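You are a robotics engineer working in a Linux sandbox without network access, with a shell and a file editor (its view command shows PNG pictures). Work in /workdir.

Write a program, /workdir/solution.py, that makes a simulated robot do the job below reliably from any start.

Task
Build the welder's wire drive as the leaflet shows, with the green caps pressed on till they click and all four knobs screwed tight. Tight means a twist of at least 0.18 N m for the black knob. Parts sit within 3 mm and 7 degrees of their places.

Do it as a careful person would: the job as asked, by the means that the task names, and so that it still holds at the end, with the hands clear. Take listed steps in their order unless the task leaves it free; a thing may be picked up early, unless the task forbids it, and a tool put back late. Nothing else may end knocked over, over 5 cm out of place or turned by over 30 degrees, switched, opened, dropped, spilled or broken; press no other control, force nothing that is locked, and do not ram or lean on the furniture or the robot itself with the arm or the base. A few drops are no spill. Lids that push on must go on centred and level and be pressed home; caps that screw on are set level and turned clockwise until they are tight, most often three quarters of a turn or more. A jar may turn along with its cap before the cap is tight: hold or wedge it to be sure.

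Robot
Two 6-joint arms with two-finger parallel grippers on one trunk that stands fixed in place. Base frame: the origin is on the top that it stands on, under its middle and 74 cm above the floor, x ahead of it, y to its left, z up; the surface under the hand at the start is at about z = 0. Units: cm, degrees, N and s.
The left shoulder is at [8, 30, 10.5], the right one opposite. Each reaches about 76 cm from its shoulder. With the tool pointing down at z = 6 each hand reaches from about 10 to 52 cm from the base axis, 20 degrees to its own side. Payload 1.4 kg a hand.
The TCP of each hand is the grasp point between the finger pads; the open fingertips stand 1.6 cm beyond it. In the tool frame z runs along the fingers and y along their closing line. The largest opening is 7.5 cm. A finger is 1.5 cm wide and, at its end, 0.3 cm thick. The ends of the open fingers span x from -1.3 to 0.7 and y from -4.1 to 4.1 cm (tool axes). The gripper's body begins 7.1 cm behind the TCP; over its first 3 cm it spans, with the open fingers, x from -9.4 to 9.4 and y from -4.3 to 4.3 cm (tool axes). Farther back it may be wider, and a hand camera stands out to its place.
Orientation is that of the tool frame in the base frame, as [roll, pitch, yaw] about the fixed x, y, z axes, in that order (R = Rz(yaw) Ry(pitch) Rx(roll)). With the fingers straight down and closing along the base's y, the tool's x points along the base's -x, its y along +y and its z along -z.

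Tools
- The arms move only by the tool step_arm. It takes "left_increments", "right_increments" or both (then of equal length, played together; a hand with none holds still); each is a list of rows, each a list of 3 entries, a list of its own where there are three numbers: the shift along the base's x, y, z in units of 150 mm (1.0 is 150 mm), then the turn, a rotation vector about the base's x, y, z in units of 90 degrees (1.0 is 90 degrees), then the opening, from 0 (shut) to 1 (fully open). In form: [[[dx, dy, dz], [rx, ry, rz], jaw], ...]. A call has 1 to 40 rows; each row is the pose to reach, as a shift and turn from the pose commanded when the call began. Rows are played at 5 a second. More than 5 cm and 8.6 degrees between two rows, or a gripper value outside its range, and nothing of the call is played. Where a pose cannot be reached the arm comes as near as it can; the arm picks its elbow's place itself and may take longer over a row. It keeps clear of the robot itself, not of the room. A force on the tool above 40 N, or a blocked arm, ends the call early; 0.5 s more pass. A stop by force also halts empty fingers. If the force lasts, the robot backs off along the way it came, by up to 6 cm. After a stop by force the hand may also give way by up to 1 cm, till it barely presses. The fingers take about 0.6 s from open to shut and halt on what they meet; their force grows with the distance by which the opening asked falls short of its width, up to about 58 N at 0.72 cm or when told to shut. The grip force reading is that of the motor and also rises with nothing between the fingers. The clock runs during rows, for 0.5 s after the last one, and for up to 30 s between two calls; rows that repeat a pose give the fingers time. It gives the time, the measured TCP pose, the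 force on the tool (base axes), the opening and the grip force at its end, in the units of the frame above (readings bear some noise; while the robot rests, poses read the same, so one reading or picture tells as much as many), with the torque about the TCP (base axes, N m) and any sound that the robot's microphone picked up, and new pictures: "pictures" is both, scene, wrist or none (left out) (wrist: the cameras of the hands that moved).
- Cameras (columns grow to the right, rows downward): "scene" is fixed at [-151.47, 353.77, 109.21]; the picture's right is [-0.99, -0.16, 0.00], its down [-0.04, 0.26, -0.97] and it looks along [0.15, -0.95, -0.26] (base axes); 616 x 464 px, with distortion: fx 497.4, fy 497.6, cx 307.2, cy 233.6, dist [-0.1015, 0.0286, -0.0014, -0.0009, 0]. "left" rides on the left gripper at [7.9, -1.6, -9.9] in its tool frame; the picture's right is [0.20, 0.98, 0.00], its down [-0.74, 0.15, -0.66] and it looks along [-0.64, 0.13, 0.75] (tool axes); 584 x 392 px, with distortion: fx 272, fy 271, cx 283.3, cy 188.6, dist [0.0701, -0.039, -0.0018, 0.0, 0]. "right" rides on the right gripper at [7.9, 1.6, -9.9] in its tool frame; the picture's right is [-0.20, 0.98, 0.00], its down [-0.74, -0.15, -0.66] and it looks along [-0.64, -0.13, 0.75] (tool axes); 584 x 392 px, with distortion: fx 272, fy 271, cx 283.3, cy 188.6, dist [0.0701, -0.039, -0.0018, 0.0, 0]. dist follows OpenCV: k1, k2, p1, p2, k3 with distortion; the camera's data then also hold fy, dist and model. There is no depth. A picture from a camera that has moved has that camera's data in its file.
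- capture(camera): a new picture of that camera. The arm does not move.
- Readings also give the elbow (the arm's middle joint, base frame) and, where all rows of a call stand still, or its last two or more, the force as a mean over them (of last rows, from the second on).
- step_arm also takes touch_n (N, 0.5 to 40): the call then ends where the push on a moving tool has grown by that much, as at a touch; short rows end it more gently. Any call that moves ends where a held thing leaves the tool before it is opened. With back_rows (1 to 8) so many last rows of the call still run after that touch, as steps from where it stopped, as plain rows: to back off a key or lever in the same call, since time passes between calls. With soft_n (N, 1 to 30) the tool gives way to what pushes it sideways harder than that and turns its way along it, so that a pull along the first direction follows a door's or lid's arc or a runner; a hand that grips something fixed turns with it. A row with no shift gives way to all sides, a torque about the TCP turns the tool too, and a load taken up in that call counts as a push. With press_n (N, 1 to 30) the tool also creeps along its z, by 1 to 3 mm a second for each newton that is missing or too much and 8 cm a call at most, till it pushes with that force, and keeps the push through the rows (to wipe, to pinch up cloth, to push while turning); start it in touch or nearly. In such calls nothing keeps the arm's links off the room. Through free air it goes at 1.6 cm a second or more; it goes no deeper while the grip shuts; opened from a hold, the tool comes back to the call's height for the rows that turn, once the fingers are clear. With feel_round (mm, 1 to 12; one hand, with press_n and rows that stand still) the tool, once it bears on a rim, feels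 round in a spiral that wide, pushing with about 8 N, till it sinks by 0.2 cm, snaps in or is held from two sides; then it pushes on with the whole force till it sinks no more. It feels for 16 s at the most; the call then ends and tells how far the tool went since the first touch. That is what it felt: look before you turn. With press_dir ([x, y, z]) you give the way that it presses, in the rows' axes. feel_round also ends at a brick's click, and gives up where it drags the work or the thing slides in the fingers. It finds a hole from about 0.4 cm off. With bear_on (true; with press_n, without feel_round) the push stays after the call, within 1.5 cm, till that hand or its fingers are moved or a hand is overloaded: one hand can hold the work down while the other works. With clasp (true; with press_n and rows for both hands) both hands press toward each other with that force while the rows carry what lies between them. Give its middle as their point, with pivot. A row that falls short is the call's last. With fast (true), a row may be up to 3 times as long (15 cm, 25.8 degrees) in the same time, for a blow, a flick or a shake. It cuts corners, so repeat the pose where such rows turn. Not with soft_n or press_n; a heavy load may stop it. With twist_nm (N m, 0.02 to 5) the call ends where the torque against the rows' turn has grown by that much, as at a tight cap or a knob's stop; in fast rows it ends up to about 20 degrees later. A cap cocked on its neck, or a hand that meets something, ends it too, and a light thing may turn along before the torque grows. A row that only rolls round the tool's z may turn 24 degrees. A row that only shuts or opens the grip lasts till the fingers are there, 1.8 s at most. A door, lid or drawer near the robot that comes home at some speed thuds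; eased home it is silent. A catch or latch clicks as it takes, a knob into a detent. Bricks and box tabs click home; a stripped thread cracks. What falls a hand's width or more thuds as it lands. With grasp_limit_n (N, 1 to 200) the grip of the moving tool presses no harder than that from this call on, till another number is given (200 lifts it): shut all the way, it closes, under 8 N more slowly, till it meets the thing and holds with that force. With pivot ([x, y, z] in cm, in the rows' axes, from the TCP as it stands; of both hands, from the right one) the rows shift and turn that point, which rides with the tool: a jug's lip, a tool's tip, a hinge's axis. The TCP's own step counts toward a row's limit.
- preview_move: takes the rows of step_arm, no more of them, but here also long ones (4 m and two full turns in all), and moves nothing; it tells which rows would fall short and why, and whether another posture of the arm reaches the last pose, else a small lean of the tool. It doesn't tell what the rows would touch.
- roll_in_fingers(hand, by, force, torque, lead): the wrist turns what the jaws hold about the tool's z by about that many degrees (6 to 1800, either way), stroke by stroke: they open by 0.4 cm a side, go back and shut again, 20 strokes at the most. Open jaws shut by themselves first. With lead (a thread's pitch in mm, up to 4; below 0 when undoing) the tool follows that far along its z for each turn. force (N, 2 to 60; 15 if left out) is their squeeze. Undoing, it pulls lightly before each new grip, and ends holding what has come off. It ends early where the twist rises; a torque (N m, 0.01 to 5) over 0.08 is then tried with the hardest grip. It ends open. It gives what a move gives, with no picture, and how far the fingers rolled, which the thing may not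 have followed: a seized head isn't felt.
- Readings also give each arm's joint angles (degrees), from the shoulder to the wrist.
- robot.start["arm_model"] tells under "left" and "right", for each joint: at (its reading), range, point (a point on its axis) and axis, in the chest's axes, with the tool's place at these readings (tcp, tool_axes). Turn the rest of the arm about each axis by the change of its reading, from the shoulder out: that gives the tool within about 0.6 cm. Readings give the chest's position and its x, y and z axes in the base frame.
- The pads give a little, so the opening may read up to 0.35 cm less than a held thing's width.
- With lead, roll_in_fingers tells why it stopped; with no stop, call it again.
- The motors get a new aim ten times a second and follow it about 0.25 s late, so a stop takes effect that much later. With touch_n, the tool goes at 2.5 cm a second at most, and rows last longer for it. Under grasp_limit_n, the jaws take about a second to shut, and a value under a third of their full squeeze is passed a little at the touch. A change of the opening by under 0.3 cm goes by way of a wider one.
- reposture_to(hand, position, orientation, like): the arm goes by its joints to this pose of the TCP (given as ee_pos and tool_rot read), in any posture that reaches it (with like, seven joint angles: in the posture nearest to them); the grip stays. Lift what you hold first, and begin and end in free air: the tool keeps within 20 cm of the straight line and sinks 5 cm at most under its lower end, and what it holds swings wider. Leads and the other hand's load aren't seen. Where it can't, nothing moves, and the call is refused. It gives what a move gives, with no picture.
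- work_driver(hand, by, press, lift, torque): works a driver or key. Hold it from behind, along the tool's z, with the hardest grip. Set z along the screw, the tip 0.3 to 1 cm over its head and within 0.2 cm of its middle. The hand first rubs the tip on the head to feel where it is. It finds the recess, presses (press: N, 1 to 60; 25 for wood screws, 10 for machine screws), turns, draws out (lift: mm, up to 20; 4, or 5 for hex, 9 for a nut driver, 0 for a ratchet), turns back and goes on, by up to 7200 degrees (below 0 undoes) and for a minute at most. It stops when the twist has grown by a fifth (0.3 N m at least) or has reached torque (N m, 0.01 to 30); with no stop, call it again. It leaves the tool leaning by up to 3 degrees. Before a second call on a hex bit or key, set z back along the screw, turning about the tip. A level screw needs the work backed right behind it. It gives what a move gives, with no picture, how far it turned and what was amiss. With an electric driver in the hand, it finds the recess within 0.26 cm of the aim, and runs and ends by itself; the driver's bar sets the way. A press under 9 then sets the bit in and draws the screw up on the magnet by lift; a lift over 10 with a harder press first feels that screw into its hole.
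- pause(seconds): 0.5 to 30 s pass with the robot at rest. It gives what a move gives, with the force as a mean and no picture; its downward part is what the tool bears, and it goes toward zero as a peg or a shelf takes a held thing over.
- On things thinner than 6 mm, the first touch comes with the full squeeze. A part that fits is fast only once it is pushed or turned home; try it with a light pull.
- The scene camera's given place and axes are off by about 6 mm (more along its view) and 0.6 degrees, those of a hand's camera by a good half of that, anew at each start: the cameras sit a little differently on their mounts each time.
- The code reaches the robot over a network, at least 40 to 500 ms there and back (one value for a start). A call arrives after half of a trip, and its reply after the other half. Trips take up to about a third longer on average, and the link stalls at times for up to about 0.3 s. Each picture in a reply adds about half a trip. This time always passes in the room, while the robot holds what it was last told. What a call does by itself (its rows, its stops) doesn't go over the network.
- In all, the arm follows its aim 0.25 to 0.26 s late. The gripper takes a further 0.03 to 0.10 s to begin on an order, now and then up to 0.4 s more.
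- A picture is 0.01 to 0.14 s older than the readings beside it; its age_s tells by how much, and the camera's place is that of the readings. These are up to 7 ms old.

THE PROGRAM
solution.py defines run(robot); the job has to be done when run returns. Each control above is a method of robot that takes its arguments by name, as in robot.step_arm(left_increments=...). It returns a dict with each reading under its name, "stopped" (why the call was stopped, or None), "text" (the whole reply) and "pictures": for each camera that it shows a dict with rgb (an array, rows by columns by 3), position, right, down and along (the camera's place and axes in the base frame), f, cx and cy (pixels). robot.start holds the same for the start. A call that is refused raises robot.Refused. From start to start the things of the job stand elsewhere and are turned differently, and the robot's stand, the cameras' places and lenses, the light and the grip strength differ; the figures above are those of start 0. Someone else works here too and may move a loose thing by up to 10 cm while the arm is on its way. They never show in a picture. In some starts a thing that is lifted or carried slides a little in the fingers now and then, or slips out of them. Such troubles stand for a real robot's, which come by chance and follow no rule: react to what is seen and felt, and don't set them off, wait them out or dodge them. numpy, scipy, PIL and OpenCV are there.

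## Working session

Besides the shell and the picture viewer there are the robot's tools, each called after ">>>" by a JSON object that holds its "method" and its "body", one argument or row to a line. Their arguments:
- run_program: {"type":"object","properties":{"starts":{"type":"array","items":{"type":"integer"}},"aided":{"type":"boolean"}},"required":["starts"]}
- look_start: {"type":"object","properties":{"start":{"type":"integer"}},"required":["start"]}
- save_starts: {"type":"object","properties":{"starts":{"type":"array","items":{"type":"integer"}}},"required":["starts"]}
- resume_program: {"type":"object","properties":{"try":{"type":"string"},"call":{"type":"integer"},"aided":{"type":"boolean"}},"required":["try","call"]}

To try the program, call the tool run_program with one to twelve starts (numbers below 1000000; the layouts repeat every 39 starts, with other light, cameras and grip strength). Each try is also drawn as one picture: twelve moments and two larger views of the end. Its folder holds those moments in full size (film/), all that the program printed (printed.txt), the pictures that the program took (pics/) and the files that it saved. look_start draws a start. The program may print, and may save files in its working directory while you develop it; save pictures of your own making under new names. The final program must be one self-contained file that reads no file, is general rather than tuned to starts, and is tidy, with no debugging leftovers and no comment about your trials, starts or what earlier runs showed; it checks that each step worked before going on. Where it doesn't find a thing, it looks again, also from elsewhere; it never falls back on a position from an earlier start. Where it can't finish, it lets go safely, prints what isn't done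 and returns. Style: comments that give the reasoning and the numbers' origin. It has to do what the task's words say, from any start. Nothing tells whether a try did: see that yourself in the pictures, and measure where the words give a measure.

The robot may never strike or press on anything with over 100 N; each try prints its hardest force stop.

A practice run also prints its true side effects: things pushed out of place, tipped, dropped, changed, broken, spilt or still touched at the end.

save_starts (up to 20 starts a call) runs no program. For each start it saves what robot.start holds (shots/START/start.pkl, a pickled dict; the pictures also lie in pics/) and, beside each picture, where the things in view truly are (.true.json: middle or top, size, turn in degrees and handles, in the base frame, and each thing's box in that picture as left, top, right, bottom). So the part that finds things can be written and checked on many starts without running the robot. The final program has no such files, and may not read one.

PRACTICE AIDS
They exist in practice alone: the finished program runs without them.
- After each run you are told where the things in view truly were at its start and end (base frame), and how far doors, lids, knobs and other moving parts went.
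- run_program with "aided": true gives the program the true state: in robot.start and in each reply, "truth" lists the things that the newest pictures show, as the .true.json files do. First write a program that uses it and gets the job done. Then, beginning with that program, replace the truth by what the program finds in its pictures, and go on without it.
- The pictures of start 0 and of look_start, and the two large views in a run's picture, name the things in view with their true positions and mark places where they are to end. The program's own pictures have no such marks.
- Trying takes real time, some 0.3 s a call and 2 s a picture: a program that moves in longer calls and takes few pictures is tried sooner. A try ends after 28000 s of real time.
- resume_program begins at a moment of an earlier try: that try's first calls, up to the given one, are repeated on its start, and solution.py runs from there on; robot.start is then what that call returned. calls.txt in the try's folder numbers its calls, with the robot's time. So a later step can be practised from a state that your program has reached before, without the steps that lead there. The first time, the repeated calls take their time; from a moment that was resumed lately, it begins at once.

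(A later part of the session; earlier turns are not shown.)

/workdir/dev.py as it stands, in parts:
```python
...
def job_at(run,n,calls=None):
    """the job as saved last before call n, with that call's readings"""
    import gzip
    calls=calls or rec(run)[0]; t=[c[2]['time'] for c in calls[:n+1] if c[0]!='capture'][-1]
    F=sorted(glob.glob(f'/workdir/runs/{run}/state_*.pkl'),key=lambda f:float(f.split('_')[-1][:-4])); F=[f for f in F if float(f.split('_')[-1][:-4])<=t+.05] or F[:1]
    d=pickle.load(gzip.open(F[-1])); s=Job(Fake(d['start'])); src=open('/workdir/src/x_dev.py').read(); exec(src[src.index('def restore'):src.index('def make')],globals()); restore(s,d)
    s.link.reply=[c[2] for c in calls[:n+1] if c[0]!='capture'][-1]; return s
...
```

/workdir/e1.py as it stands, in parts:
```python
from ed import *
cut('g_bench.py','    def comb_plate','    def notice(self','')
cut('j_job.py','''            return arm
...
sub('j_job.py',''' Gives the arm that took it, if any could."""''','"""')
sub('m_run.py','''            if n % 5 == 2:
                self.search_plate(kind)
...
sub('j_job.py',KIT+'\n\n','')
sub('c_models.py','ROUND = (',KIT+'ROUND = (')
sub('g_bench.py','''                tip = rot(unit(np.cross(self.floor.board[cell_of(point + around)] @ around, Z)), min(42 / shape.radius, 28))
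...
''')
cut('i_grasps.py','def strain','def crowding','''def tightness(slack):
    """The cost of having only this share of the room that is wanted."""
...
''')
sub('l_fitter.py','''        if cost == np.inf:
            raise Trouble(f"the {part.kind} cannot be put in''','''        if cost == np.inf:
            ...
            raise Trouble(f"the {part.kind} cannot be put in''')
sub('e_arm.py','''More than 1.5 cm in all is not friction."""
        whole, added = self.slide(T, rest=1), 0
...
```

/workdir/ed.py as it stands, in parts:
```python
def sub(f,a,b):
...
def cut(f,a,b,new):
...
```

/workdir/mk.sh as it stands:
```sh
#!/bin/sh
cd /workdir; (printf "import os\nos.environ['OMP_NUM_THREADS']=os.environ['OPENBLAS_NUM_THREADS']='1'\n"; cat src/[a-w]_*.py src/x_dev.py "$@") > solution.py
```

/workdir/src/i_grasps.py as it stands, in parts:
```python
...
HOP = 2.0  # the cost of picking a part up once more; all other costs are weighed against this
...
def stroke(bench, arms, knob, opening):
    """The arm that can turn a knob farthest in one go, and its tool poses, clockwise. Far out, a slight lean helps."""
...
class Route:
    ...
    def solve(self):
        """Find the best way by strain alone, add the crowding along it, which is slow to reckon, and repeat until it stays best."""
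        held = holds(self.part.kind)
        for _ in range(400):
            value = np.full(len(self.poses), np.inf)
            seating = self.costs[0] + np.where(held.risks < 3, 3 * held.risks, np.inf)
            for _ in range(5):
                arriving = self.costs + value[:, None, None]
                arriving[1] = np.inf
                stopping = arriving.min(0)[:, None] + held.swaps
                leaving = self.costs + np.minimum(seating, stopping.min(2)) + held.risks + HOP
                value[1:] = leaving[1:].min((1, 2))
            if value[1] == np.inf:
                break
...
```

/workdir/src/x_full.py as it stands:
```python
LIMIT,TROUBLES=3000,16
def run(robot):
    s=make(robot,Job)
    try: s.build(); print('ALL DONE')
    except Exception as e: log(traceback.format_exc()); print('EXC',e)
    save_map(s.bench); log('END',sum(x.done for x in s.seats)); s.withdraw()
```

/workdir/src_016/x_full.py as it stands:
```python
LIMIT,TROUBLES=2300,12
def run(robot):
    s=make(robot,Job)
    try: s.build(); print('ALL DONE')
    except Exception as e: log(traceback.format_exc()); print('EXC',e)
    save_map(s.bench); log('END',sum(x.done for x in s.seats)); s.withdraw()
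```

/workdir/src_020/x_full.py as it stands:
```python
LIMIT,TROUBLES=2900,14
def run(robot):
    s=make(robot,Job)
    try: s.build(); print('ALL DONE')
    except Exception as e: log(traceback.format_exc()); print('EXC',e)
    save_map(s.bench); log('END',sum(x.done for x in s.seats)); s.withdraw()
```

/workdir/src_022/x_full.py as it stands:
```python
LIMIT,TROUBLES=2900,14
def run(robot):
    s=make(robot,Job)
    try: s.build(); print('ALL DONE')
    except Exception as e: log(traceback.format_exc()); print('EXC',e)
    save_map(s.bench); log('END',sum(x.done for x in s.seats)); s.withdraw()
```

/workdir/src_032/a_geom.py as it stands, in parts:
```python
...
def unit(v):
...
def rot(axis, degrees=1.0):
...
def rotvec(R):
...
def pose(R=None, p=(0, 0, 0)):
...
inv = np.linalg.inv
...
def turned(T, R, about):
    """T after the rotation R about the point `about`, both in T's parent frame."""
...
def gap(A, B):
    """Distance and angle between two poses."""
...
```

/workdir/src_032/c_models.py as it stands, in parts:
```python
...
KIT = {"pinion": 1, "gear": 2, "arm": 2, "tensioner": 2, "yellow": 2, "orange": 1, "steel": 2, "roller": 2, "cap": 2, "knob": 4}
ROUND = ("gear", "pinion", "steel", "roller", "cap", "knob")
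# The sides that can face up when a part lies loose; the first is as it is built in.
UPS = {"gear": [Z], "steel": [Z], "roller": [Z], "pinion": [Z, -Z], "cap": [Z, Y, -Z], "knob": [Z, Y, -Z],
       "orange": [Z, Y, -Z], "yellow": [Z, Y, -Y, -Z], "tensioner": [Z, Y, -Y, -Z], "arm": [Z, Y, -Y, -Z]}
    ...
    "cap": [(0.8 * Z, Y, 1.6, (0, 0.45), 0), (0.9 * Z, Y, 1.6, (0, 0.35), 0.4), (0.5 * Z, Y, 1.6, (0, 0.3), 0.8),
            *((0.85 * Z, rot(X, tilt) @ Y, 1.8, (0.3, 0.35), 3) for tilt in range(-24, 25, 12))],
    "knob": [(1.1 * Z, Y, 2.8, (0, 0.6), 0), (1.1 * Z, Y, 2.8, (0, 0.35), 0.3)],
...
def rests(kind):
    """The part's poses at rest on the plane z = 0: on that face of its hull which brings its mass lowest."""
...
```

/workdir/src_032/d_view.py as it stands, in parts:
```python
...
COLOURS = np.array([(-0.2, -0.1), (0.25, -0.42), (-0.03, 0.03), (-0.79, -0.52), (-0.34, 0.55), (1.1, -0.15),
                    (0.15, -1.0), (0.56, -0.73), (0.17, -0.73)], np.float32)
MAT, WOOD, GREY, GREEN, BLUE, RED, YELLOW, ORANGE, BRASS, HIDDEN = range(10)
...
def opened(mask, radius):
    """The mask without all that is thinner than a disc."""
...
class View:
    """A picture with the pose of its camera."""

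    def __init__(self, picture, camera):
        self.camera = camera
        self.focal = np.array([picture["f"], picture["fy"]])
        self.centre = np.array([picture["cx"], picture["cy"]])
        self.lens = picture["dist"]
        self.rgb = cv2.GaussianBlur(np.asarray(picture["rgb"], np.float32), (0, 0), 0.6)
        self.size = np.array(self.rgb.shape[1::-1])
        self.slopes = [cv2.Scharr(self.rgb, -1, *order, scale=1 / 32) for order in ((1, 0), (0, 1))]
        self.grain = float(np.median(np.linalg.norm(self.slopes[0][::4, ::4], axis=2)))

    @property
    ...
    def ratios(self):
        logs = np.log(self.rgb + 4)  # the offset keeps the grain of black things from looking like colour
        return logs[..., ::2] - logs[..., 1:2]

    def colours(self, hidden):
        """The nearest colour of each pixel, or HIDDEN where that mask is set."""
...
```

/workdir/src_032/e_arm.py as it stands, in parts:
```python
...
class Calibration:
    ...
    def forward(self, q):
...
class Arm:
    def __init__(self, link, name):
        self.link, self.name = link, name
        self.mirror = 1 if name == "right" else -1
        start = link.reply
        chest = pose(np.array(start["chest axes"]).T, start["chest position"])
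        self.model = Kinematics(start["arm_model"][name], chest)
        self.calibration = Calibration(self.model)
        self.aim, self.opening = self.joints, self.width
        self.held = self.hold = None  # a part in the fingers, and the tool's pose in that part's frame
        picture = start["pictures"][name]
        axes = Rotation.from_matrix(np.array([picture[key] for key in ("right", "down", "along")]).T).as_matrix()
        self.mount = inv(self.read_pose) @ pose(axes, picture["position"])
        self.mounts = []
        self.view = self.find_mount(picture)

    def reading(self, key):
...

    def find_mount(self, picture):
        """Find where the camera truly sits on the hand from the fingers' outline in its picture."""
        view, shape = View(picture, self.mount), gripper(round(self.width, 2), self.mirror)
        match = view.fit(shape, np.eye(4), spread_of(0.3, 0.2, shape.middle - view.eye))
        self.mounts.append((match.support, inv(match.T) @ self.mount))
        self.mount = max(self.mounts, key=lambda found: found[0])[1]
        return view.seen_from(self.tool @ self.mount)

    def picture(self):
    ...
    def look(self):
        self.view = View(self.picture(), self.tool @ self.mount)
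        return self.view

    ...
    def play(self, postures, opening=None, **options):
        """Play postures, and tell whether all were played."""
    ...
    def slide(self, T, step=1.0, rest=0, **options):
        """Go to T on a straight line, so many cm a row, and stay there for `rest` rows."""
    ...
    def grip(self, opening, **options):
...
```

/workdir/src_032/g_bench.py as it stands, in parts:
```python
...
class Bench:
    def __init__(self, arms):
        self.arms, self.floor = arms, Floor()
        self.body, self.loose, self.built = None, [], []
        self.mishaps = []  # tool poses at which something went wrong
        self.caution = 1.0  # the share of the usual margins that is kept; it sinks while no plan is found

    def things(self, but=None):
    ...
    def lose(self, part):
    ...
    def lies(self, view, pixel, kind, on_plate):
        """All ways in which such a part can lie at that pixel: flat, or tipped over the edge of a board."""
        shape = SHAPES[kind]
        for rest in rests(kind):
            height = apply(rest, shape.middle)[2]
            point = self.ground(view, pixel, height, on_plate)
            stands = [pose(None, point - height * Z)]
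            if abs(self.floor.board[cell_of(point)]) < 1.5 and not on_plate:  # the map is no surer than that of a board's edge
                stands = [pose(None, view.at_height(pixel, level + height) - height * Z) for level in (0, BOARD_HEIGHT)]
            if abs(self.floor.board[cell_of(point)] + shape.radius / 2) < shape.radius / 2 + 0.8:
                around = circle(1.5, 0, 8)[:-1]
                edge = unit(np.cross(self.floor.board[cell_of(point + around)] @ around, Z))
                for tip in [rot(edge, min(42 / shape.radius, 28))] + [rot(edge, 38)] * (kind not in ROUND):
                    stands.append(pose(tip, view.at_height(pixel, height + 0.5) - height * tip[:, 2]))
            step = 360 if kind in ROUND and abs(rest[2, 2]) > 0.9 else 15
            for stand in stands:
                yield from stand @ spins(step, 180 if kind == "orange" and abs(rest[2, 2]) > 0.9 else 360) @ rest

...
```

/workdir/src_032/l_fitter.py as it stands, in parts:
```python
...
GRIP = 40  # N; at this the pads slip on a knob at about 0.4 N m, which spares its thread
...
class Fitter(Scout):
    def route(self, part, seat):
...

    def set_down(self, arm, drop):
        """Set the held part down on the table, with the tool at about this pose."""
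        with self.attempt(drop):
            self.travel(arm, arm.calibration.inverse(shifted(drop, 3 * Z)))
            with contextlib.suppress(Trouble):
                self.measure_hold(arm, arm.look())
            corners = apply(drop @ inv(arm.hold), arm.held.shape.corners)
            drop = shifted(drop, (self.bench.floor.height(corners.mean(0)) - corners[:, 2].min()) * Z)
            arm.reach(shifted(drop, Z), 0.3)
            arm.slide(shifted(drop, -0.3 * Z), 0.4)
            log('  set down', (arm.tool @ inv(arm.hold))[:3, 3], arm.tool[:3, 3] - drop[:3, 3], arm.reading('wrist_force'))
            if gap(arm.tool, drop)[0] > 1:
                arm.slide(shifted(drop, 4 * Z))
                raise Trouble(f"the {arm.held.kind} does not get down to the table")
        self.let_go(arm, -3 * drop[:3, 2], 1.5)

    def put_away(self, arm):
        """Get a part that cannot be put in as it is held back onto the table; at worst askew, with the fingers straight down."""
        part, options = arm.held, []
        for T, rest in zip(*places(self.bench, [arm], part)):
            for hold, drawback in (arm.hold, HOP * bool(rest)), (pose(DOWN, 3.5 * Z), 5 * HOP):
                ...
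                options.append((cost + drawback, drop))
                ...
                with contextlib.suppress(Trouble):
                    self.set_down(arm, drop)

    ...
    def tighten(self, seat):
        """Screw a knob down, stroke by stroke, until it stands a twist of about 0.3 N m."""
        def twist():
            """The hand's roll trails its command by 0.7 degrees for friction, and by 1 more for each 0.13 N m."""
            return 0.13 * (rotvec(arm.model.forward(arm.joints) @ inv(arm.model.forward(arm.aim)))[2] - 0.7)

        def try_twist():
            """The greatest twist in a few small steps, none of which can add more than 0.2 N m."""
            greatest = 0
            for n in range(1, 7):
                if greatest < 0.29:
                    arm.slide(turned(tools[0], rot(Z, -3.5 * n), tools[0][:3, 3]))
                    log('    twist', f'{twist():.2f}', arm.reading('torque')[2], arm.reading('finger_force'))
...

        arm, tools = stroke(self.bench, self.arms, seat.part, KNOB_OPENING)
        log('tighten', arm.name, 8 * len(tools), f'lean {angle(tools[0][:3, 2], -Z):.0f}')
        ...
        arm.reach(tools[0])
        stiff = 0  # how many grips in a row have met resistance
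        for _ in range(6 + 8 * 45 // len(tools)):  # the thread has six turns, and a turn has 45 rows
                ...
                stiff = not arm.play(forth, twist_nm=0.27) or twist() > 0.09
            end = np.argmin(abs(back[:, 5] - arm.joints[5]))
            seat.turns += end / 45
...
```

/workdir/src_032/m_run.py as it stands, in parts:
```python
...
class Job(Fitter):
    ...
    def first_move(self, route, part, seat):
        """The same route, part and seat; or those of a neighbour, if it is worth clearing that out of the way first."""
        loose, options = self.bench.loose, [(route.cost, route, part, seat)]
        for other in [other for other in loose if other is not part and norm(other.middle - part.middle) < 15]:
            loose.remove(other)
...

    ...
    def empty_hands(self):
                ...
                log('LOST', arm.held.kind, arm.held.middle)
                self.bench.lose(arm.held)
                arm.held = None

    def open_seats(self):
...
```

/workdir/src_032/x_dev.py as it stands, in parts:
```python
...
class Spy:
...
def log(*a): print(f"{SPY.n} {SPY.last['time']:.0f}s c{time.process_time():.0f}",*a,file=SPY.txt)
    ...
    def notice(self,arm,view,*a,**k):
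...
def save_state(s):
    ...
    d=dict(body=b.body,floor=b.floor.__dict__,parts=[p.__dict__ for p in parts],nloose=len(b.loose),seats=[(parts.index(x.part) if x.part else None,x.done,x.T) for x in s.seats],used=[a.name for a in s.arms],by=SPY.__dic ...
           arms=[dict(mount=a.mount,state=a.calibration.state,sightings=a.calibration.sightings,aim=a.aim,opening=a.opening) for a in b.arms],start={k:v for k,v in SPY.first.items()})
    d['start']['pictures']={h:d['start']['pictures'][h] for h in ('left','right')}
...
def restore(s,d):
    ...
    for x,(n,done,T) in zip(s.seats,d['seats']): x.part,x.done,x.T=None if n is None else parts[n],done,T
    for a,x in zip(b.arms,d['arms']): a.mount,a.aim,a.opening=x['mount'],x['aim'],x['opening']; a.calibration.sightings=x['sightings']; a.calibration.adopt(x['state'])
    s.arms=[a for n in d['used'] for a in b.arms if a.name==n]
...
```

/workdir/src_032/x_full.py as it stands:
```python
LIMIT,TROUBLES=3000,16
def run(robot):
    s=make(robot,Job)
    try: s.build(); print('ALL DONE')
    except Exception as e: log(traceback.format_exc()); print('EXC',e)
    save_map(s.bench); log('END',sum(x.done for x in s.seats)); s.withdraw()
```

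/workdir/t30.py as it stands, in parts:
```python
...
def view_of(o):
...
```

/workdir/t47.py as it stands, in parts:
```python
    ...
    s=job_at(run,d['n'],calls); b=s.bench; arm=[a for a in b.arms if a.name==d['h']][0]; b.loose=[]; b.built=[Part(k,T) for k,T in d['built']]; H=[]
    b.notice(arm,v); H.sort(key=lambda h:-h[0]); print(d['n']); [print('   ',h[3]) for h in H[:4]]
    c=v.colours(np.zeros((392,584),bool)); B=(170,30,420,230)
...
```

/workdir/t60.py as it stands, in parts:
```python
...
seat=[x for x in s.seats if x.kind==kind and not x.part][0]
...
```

View /workdir/pics/m2.png

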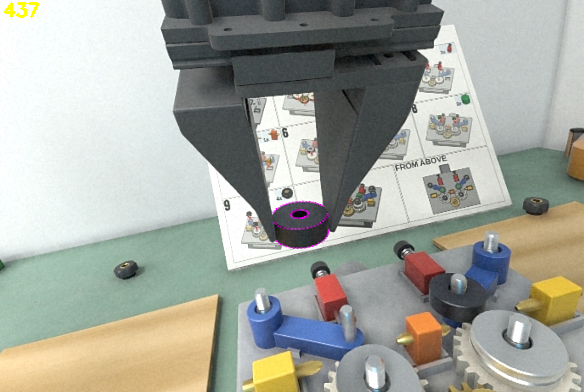

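View /workdir/pics/m.png

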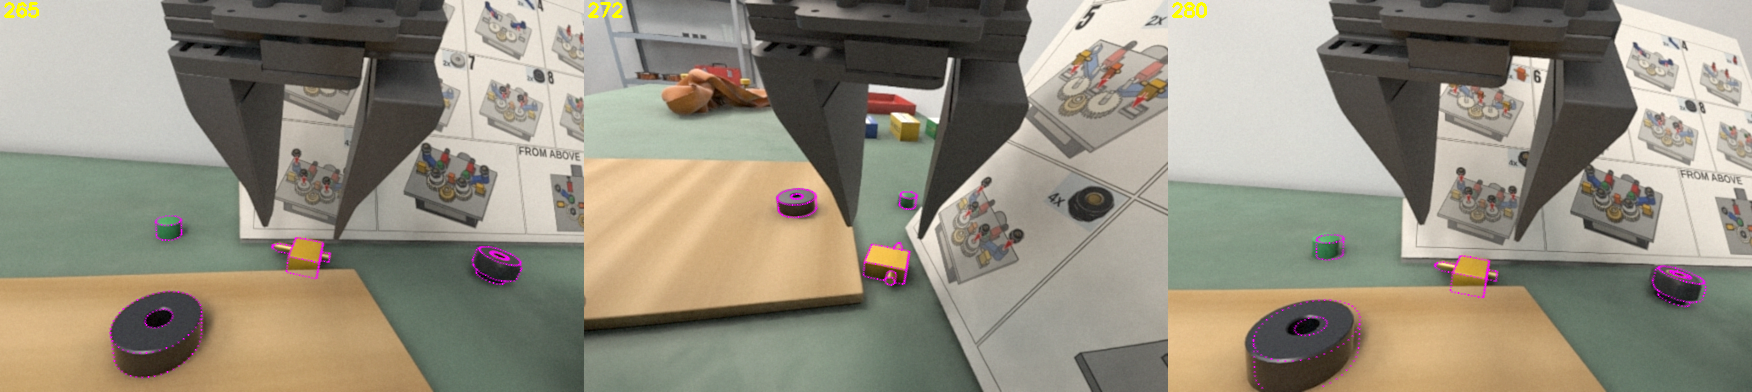

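```bash
cd /workdir && python - <<'E'
from ed import *
# colour cast
sub('d_view.py','''    """A picture with the pose of its camera."""

    def __init__(self, picture, camera):
        self.camera = camera
''','''    """A picture with the pose and the colour cast of its camera."""

    def __init__(self, picture, camera, cast=0.0):
        self.camera, self.cast = camera, cast
''')
sub('d_view.py',"return logs[..., ::2] - logs[..., 1:2]","return logs[..., ::2] - logs[..., 1:2] - self.cast")
sub('e_arm.py',"self.mounts = []","self.mounts, self.casts = [], []")
sub('e_arm.py',"view, shape = View(picture, self.mount), gripper","view, shape = self.view_of(picture, self.mount), gripper")
sub('e_arm.py','''    def find_mount(self, picture):''','''    def view_of(self, picture, camera):
        """The mat fills much of most pictures, so its colour tells this camera's cast."""
        view = View(picture, camera, np.median(self.casts or [0.0], 0))
        mat = opened(view.colours(False) == MAT, 6)
        if mat.mean() > 0.05:
            self.casts.append(view.cast + np.median(view.ratios[mat], 0) - COLOURS[MAT])
        return view

    def find_mount(self, picture):''')
sub('e_arm.py',"self.view = View(self.picture(), self.tool @ self.mount)","self.view = self.view_of(self.picture(), self.tool @ self.mount)")
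# putting down
sub('l_fitter.py','''    def set_down(self, arm, drop):
        """Set the held part down on the table, with the tool at about this pose."""''','''    def set_down(self, arm, drop, slack=1.0):
        """Set the held part down on the table, with the tool within `slack` of this pose."""''')
sub('l_fitter.py',"if gap(arm.tool, drop)[0] > 1:","if gap(arm.tool, drop)[0] > slack:")
sub('l_fitter.py',"                    self.set_down(arm, drop)","                    self.set_down(arm, drop, 2.5)  # it may have slid down in the fingers")
# rests of fallen parts
sub('c_models.py','''UPS = {"gear": [Z], "steel": [Z], "roller": [Z], "pinion": [Z, -Z], "cap": [Z, Y, -Z], "knob": [Z, Y, -Z],''',
'''UPS = {**{kind: [Z, Y] for kind in DISCS}, "pinion": [Z, Y, unit((0, 1.17, -1.04)), -Z], "cap": [Z, Y, -Z], "knob": [Z, Y, -Z],''')
sub('c_models.py','''ROUND = ("gear", "pinion", "steel", "roller", "cap", "knob")''','''DISCS = ("gear", "steel", "roller")
ROUND = (*DISCS, "pinion", "cap", "knob")''')
sub('c_models.py',"*((0.85 * Z, rot(X, tilt) @ Y, 1.8, (0.3, 0.35), 3) for tilt in range(-24, 25, 12))]","*((z * Z, rot(X, tilt) @ Y, 1.8, (0.3, 0.35), 3) for z in (0.45, 0.85) for tilt in range(-24, 25, 12))]")
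sub('g_bench.py','''        self.mishaps = []  # tool poses at which something went wrong
''','''        self.mishaps = []  # tool poses at which something went wrong
        self.flat = set(DISCS)  # only a fall can leave these kinds standing on their rims
''')
sub('g_bench.py',"        for rest in rests(kind):\n","        for rest in rests(kind)[:1 if kind in self.flat else None]:\n")
sub('m_run.py',"                self.bench.lose(arm.held)\n","                self.bench.lose(arm.held)\n                self.bench.flat.discard(arm.held.kind)\n")
# into a hand at least
sub('i_grasps.py',"seating = self.costs[0] + np.where(held.risks < 3, 3 * held.risks, np.inf)","seating = self.costs[0] + 3 * held.risks * bool(self.seat)")
sub('m_run.py','''        """The same route, part and seat; or those of a neighbour, if it is worth clearing that out of the way first."""
        loose, options = self.bench.loose, [(route.cost, route, part, seat)]
''','''        """The same route, part and seat; or, where that is worth it, those that first put it or a neighbour in a better place."""
        loose, fetching = self.bench.loose, self.route(part, None)
        options = [(route.cost, route, part, seat), (fetching.cost + 10 * HOP, fetching, part, None)]
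''')
# twist
cut('l_fitter.py','        def twist():','        arm, tools = stroke(','''        def twist():
            """The hand's roll trails its command by a degree for each 0.13 N m, friction included."""
            return 0.13 * rotvec(arm.model.forward(arm.joints) @ inv(arm.model.forward(arm.aim)))[2]

        def nudge(turn):
            arm.slide(turned(tools[0], rot(Z, -turn), tools[0][:3, 3]))
            log('    twist', f'{twist() - idle:.2f}', arm.reading('torque')[2], arm.reading('finger_force'))
            return twist()

''')
cut('l_fitter.py',"        stiff = 0  # how many","            end = np.argmin",'''        stiff, idle = 0, 0.09  # how many grips in a row have met resistance, and the twist that open fingers show
        for _ in range(6 + 8 * 45 // len(tools)):  # the thread has six turns, and a turn has 45 rows
            idle = np.mean([nudge(turn) for turn in (3, 5, 7)]) if stiff else idle
            arm.grip(0, grasp_limit_n=1.5 * GRIP if stiff or seat.turns > 7 else GRIP)
            if abs(arm.width - 2.6) > 0.4:
                break
            if stiff:
                greatest = 0
                for turn in np.arange(10.5, 29, 3.5):  # no such step can add more than 0.2 N m
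                    greatest = greatest if greatest > 0.29 else max(greatest, nudge(turn) - idle)
                seat.done = greatest > (0.29 if stiff < 3 else 0.22)  # a weak grip may slip before the higher mark
                stiff = (stiff + 1) * (greatest > 0.15)
            else:
                stiff = not arm.play(forth, twist_nm=0.27) or twist() > idle + 0.09
''')
s=open('src/x_dev.py').read()
s=s.replace("dict(mount=a.mount,state","dict(casts=a.casts,mount=a.mount,state").replace("a.calibration.sightings=x['sightings'];","a.calibration.sightings=x['sightings']; a.casts=x.get('casts',a.casts);")
open('src/x_dev.py','w').write(s)
s=open('t47.py').read()
s=s.replace("    b.notice(arm,v);","    v=arm.view_of(p,d['camera']); b.flat=set() if os.environ.get('FALL') else b.flat; b.notice(arm,v);")
open('t47.py','w').write(s)
E
python t47.py 032_start29 109 111; python t60.py 032_start29 680 cap; python t47.py 032_start31 446 462 436; python t50.py '032*' | cut -c1-200 | head -40
```

```text
109
    gear0 13.6 fill 0.98 spill 0.00 sup 0.69 len 10.9 at [ 17.52 -37.53   0.68] tilt 0
111
[ 44.19 -84.9    0.65] 2 caution 1 hand 12.30482392728302 seat inf
    7.3 right 1.8 3.0 50 [-53.  67.  38.  30. 102.  41.] [False False False]
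    10.5 right 1.8 3.0 50 [-53.  67.  39.  30. 102.  41.] [False False False]
[ 44.19 -84.9    0.65] 2 caution 0.7 hand 12.30482392728302 seat inf
    7.3 right 1.8 3.0 50 [-53.  67.  38.  30. 102.  41.] [False False False]
    10.5 right 1.8 3.0 50 [-53.  67.  39.  30. 102.  41.] [False False False]
    13.1 right 1.8 3.0 50 [-54.  67.  38.  31.  78. -45.] [False False False]
436
    pinion1 8.2 fill 0.97 spill 0.00 sup 0.53 len 14.4 at [59.31 18.07  2.43] tilt 3
    pinion1 -1.8 fill 0.90 spill 0.02 sup 0.26 len 14.9 at [59.8  18.6   2.23] tilt 2
446
    pinion1 10.5 fill 0.93 spill 0.00 sup 0.61 len 17.7 at [59.13 18.2   2.45] tilt 3
    tensioner0 8.8 fill 0.78 spill 0.00 sup 0.63 len 11.1 at [51.83 35.56  1.51] tilt 1
    cap0 7.7 fill 0.85 spill 0.00 sup 0.70 len 4.1 at [45.81 34.27  0.96] tilt 2
    cap0 7.4 fill 0.83 spill 0.00 sup 0.70 len 4.1 at [45.77 34.2   1.05] tilt 1
462
    tensioner0 6.9 fill 0.79 spill 0.00 sup 0.57 len 10.4 at [51.94 35.99  1.46] tilt 0
    tensioner0 1.8 fill 0.68 spill 0.00 sup 0.46 len 10.4 at [52.57 35.68  1.26] tilt 0
    tensioner1 1.5 fill 0.79 spill 0.00 sup 0.46 len 10.2 at [52.22 36.19  1.12] tilt 0
    tensioner2 0.6 fill 0.81 spill 0.00 sup 0.41 len 10.6 at [52.16 36.1   1.26] tilt 1
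16:553 r256/0 [6.04T] 0.14/.52 0.23/.58 0.36/.53
16:637 r248/0 [0.00T] -0.02/.07 0.02/.08 -0.02/.08 0.04/.09 0.05/.05 0.06/.08 [6.09T] 0.33/.25
16:735 r248/0 0.13/.05 0.13/.05 0.20/.07 0.12/.08 0.08/.03 0.12/.07 0.13/.07 0.15/.05 0.14/.06 0.09/.09 0.12/.07 0.14/.11 0.07/.05 0.14/.03 0.10/.00 0.16/.12 0.18/.11 0.17/.03 0.11/.09 0.15/.06 0.17/.
16:876 r248/0 [5.11T] -0.07/-0.01 -0.02/.04 -0.03/.08 0.02/.05 0.02/.06 0.02/.01 [6.00T] 0.20/.31 0.31/.23
16:955 r248/0 0.15/.22 0.15/.18 0.19/.22 0.17/.32 0.16/.32 0.38/.76
17:694 r248/0 [0.00T] -0.00/.07 -0.01/.05 -0.01/.06 -0.02/.04 -0.01/.07 -0.00/.08 [5.98T] 0.17/.26 0.56/.81
17:790 r240/0 [0.02T] 0.04/.08 0.04/.07 0.05/.08 0.03/.09 0.01/.05 -0.03/.09 [6.09T] 0.29/.22 0.35/.31
17:894 r240/0 [6.02T] 0.22/.21 0.38/.44
17:1028 l248/6 0.17/.10 0.14/.16 0.24/.06 0.25/.14 0.22/.19 0.26/.31 0.28/.12 0.33/.40
20:663 r248/0 [6.04T] 0.18/.39 0.33/.51
20:755 r248/0 [0.00T] 0.02/.09 0.09/.09 0.02/.07 0.06/.04 -0.02/.09 -0.03/-0.02 [6.02T] 0.18/.39 0.39/.51
20:847 r248/0 0.18/.18 0.21/.20 0.26/.33 0.24/.29 0.26/.28 0.32/.52
20:932 r248/0 [6.07T] 0.29/.24
21:525 l248/0 [0.00T] 0.02/.02 0.03/.01 0.01/.04 -0.02/.01 0.03/.06 0.01/-0.01 [6.00T] 0.16/.35 0.47/.72
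21:620 r240/0 [6.02T] 0.18/.42 0.43/.61
21:704 r240/2 [6.02T] 0.23/.17 0.28/.32 0.39/.36
21:833 l240/0 [6.07T] 0.28/.20 0.27/.27 0.29/.56
22:640 r240/0 [0.02T] 0.09/.07 0.03/.09 0.02/.05 0.03/.11 0.04/.08 0.03/.12 [6.04T] 0.18/.29 0.29/.27 0.26/.36 0.42/.63
22:738 r240/0 [6.07T] 0.21/.21 0.27/.47 0.33/.54
22:828 r240/0 [6.02T] 0.20/.47 0.42/.52
22:913 l240/2 [0.00T] 0.05/.02 0.06/.08 0.05/.06 -0.02/.04 -0.03/.08 0.02/.06 [6.02T] 0.24/.27 0.28/.31 0.36/.39
25:648 r240/0 [6.02T] 0.23/.41 0.52/.70
25:732 r240/0 [6.07T] 0.22/.28 0.26/.45 0.22/.30 0.30/.46
25:824 l248/0 0.17/.25 0.26/.45 0.48/.88
25:905 l240/0 [6.09T] 0.19/.13 0.27/.43 0.25/.34 0.38/.38
27:567 l240/0 [6.02T] 0.19/.31 0.47/.81
27:649 r240/0 [6.02T] 0.22/.38 0.48/.64
27:740 l240/0 [6.04T] 0.26/.26 0.29/.30 0.33/.39
27:868 r240/0 [0.00T] -0.05/.10 -0.00/.09 -0.00/.10 -0.01/.07 0.05/.01 0.01/.13 [6.07T] 0.22/.18 0.27/.51 0.30/.36
28:584 r248/0 [6.04T] 0.19/.34 0.38/.52
28:672 r248/0 [6.00T] 0.25/.53 0.51/.98
28:751 r240/0 [6.07T] 0.21/.26 0.32/.30
28:858 r240/0 [0.02T] 0.03/.07 0.05/.02 0.04/.00 -0.01/.06 -0.03/.05 -0.05/.05 [6.09T] 0.17/.19 0.25/.23 0.28/.35 0.30/.39
```

```bash
cd /workdir && for r in runs/02[02]_* runs/032_*; do echo -n "$(basename $r): "; awk '/stroke/{s=$5} /STATE|END/{if(s!=""){printf "%s ",s; s=""}}' $r/log.txt; grep -c -i crack $r/log.txt; done | grep "\." ; cat runs/032_start17/printed.txt | head; ./mk.sh src/x_full.py; grep "^LIMIT" solution.py; cp -r src src_033
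```

```text
020_start1: 6.13 6.04 6.13 6.04 0
020_start19: 6.58 6.13 6.04 6.04 0
020_start24: 5.98 6.09 6.11 6.11 0
020_start3: 6.09 6.13 6.11 6.00 0
020_start6: 6.02 6.09 7.69 5.89 0
020_start7: 6.00 6.09 6.02 5.91 0
022_start41: 6.07 6.04 6.02 0
022_start44: 6.04 6.04 6.09 6.02 0
022_start47: 6.00 6.09 5.98 6.09 0
022_start48: 6.04 6.11 6.04 6.07 0
022_start49: 6.00 6.09 6.04 6.11 0
022_start51: 6.07 6.02 6.09 6.04 0
022_start53: 6.04 6.07 6.00 6.09 0
022_start54: 6.09 5.98 6.00 0
022_start57: 6.16 6.04 6.04 6.09 0
032_start16: 6.07 6.09 5.11 6.00 6.04 0
032_start17: 5.98 6.09 6.02 6.07 0
032_start20: 6.04 6.02 6.04 6.07 0
032_start21: 6.00 6.02 6.04 6.09 0
032_start22: 6.07 6.09 6.02 6.04 0
032_start25: 6.02 6.09 6.02 6.11 0
032_start27: 6.02 6.02 6.07 6.09 0
032_start28: 6.04 6.00 6.09 6.11 0
ALL DONE
LIMIT,TROUBLES=3000,16
```

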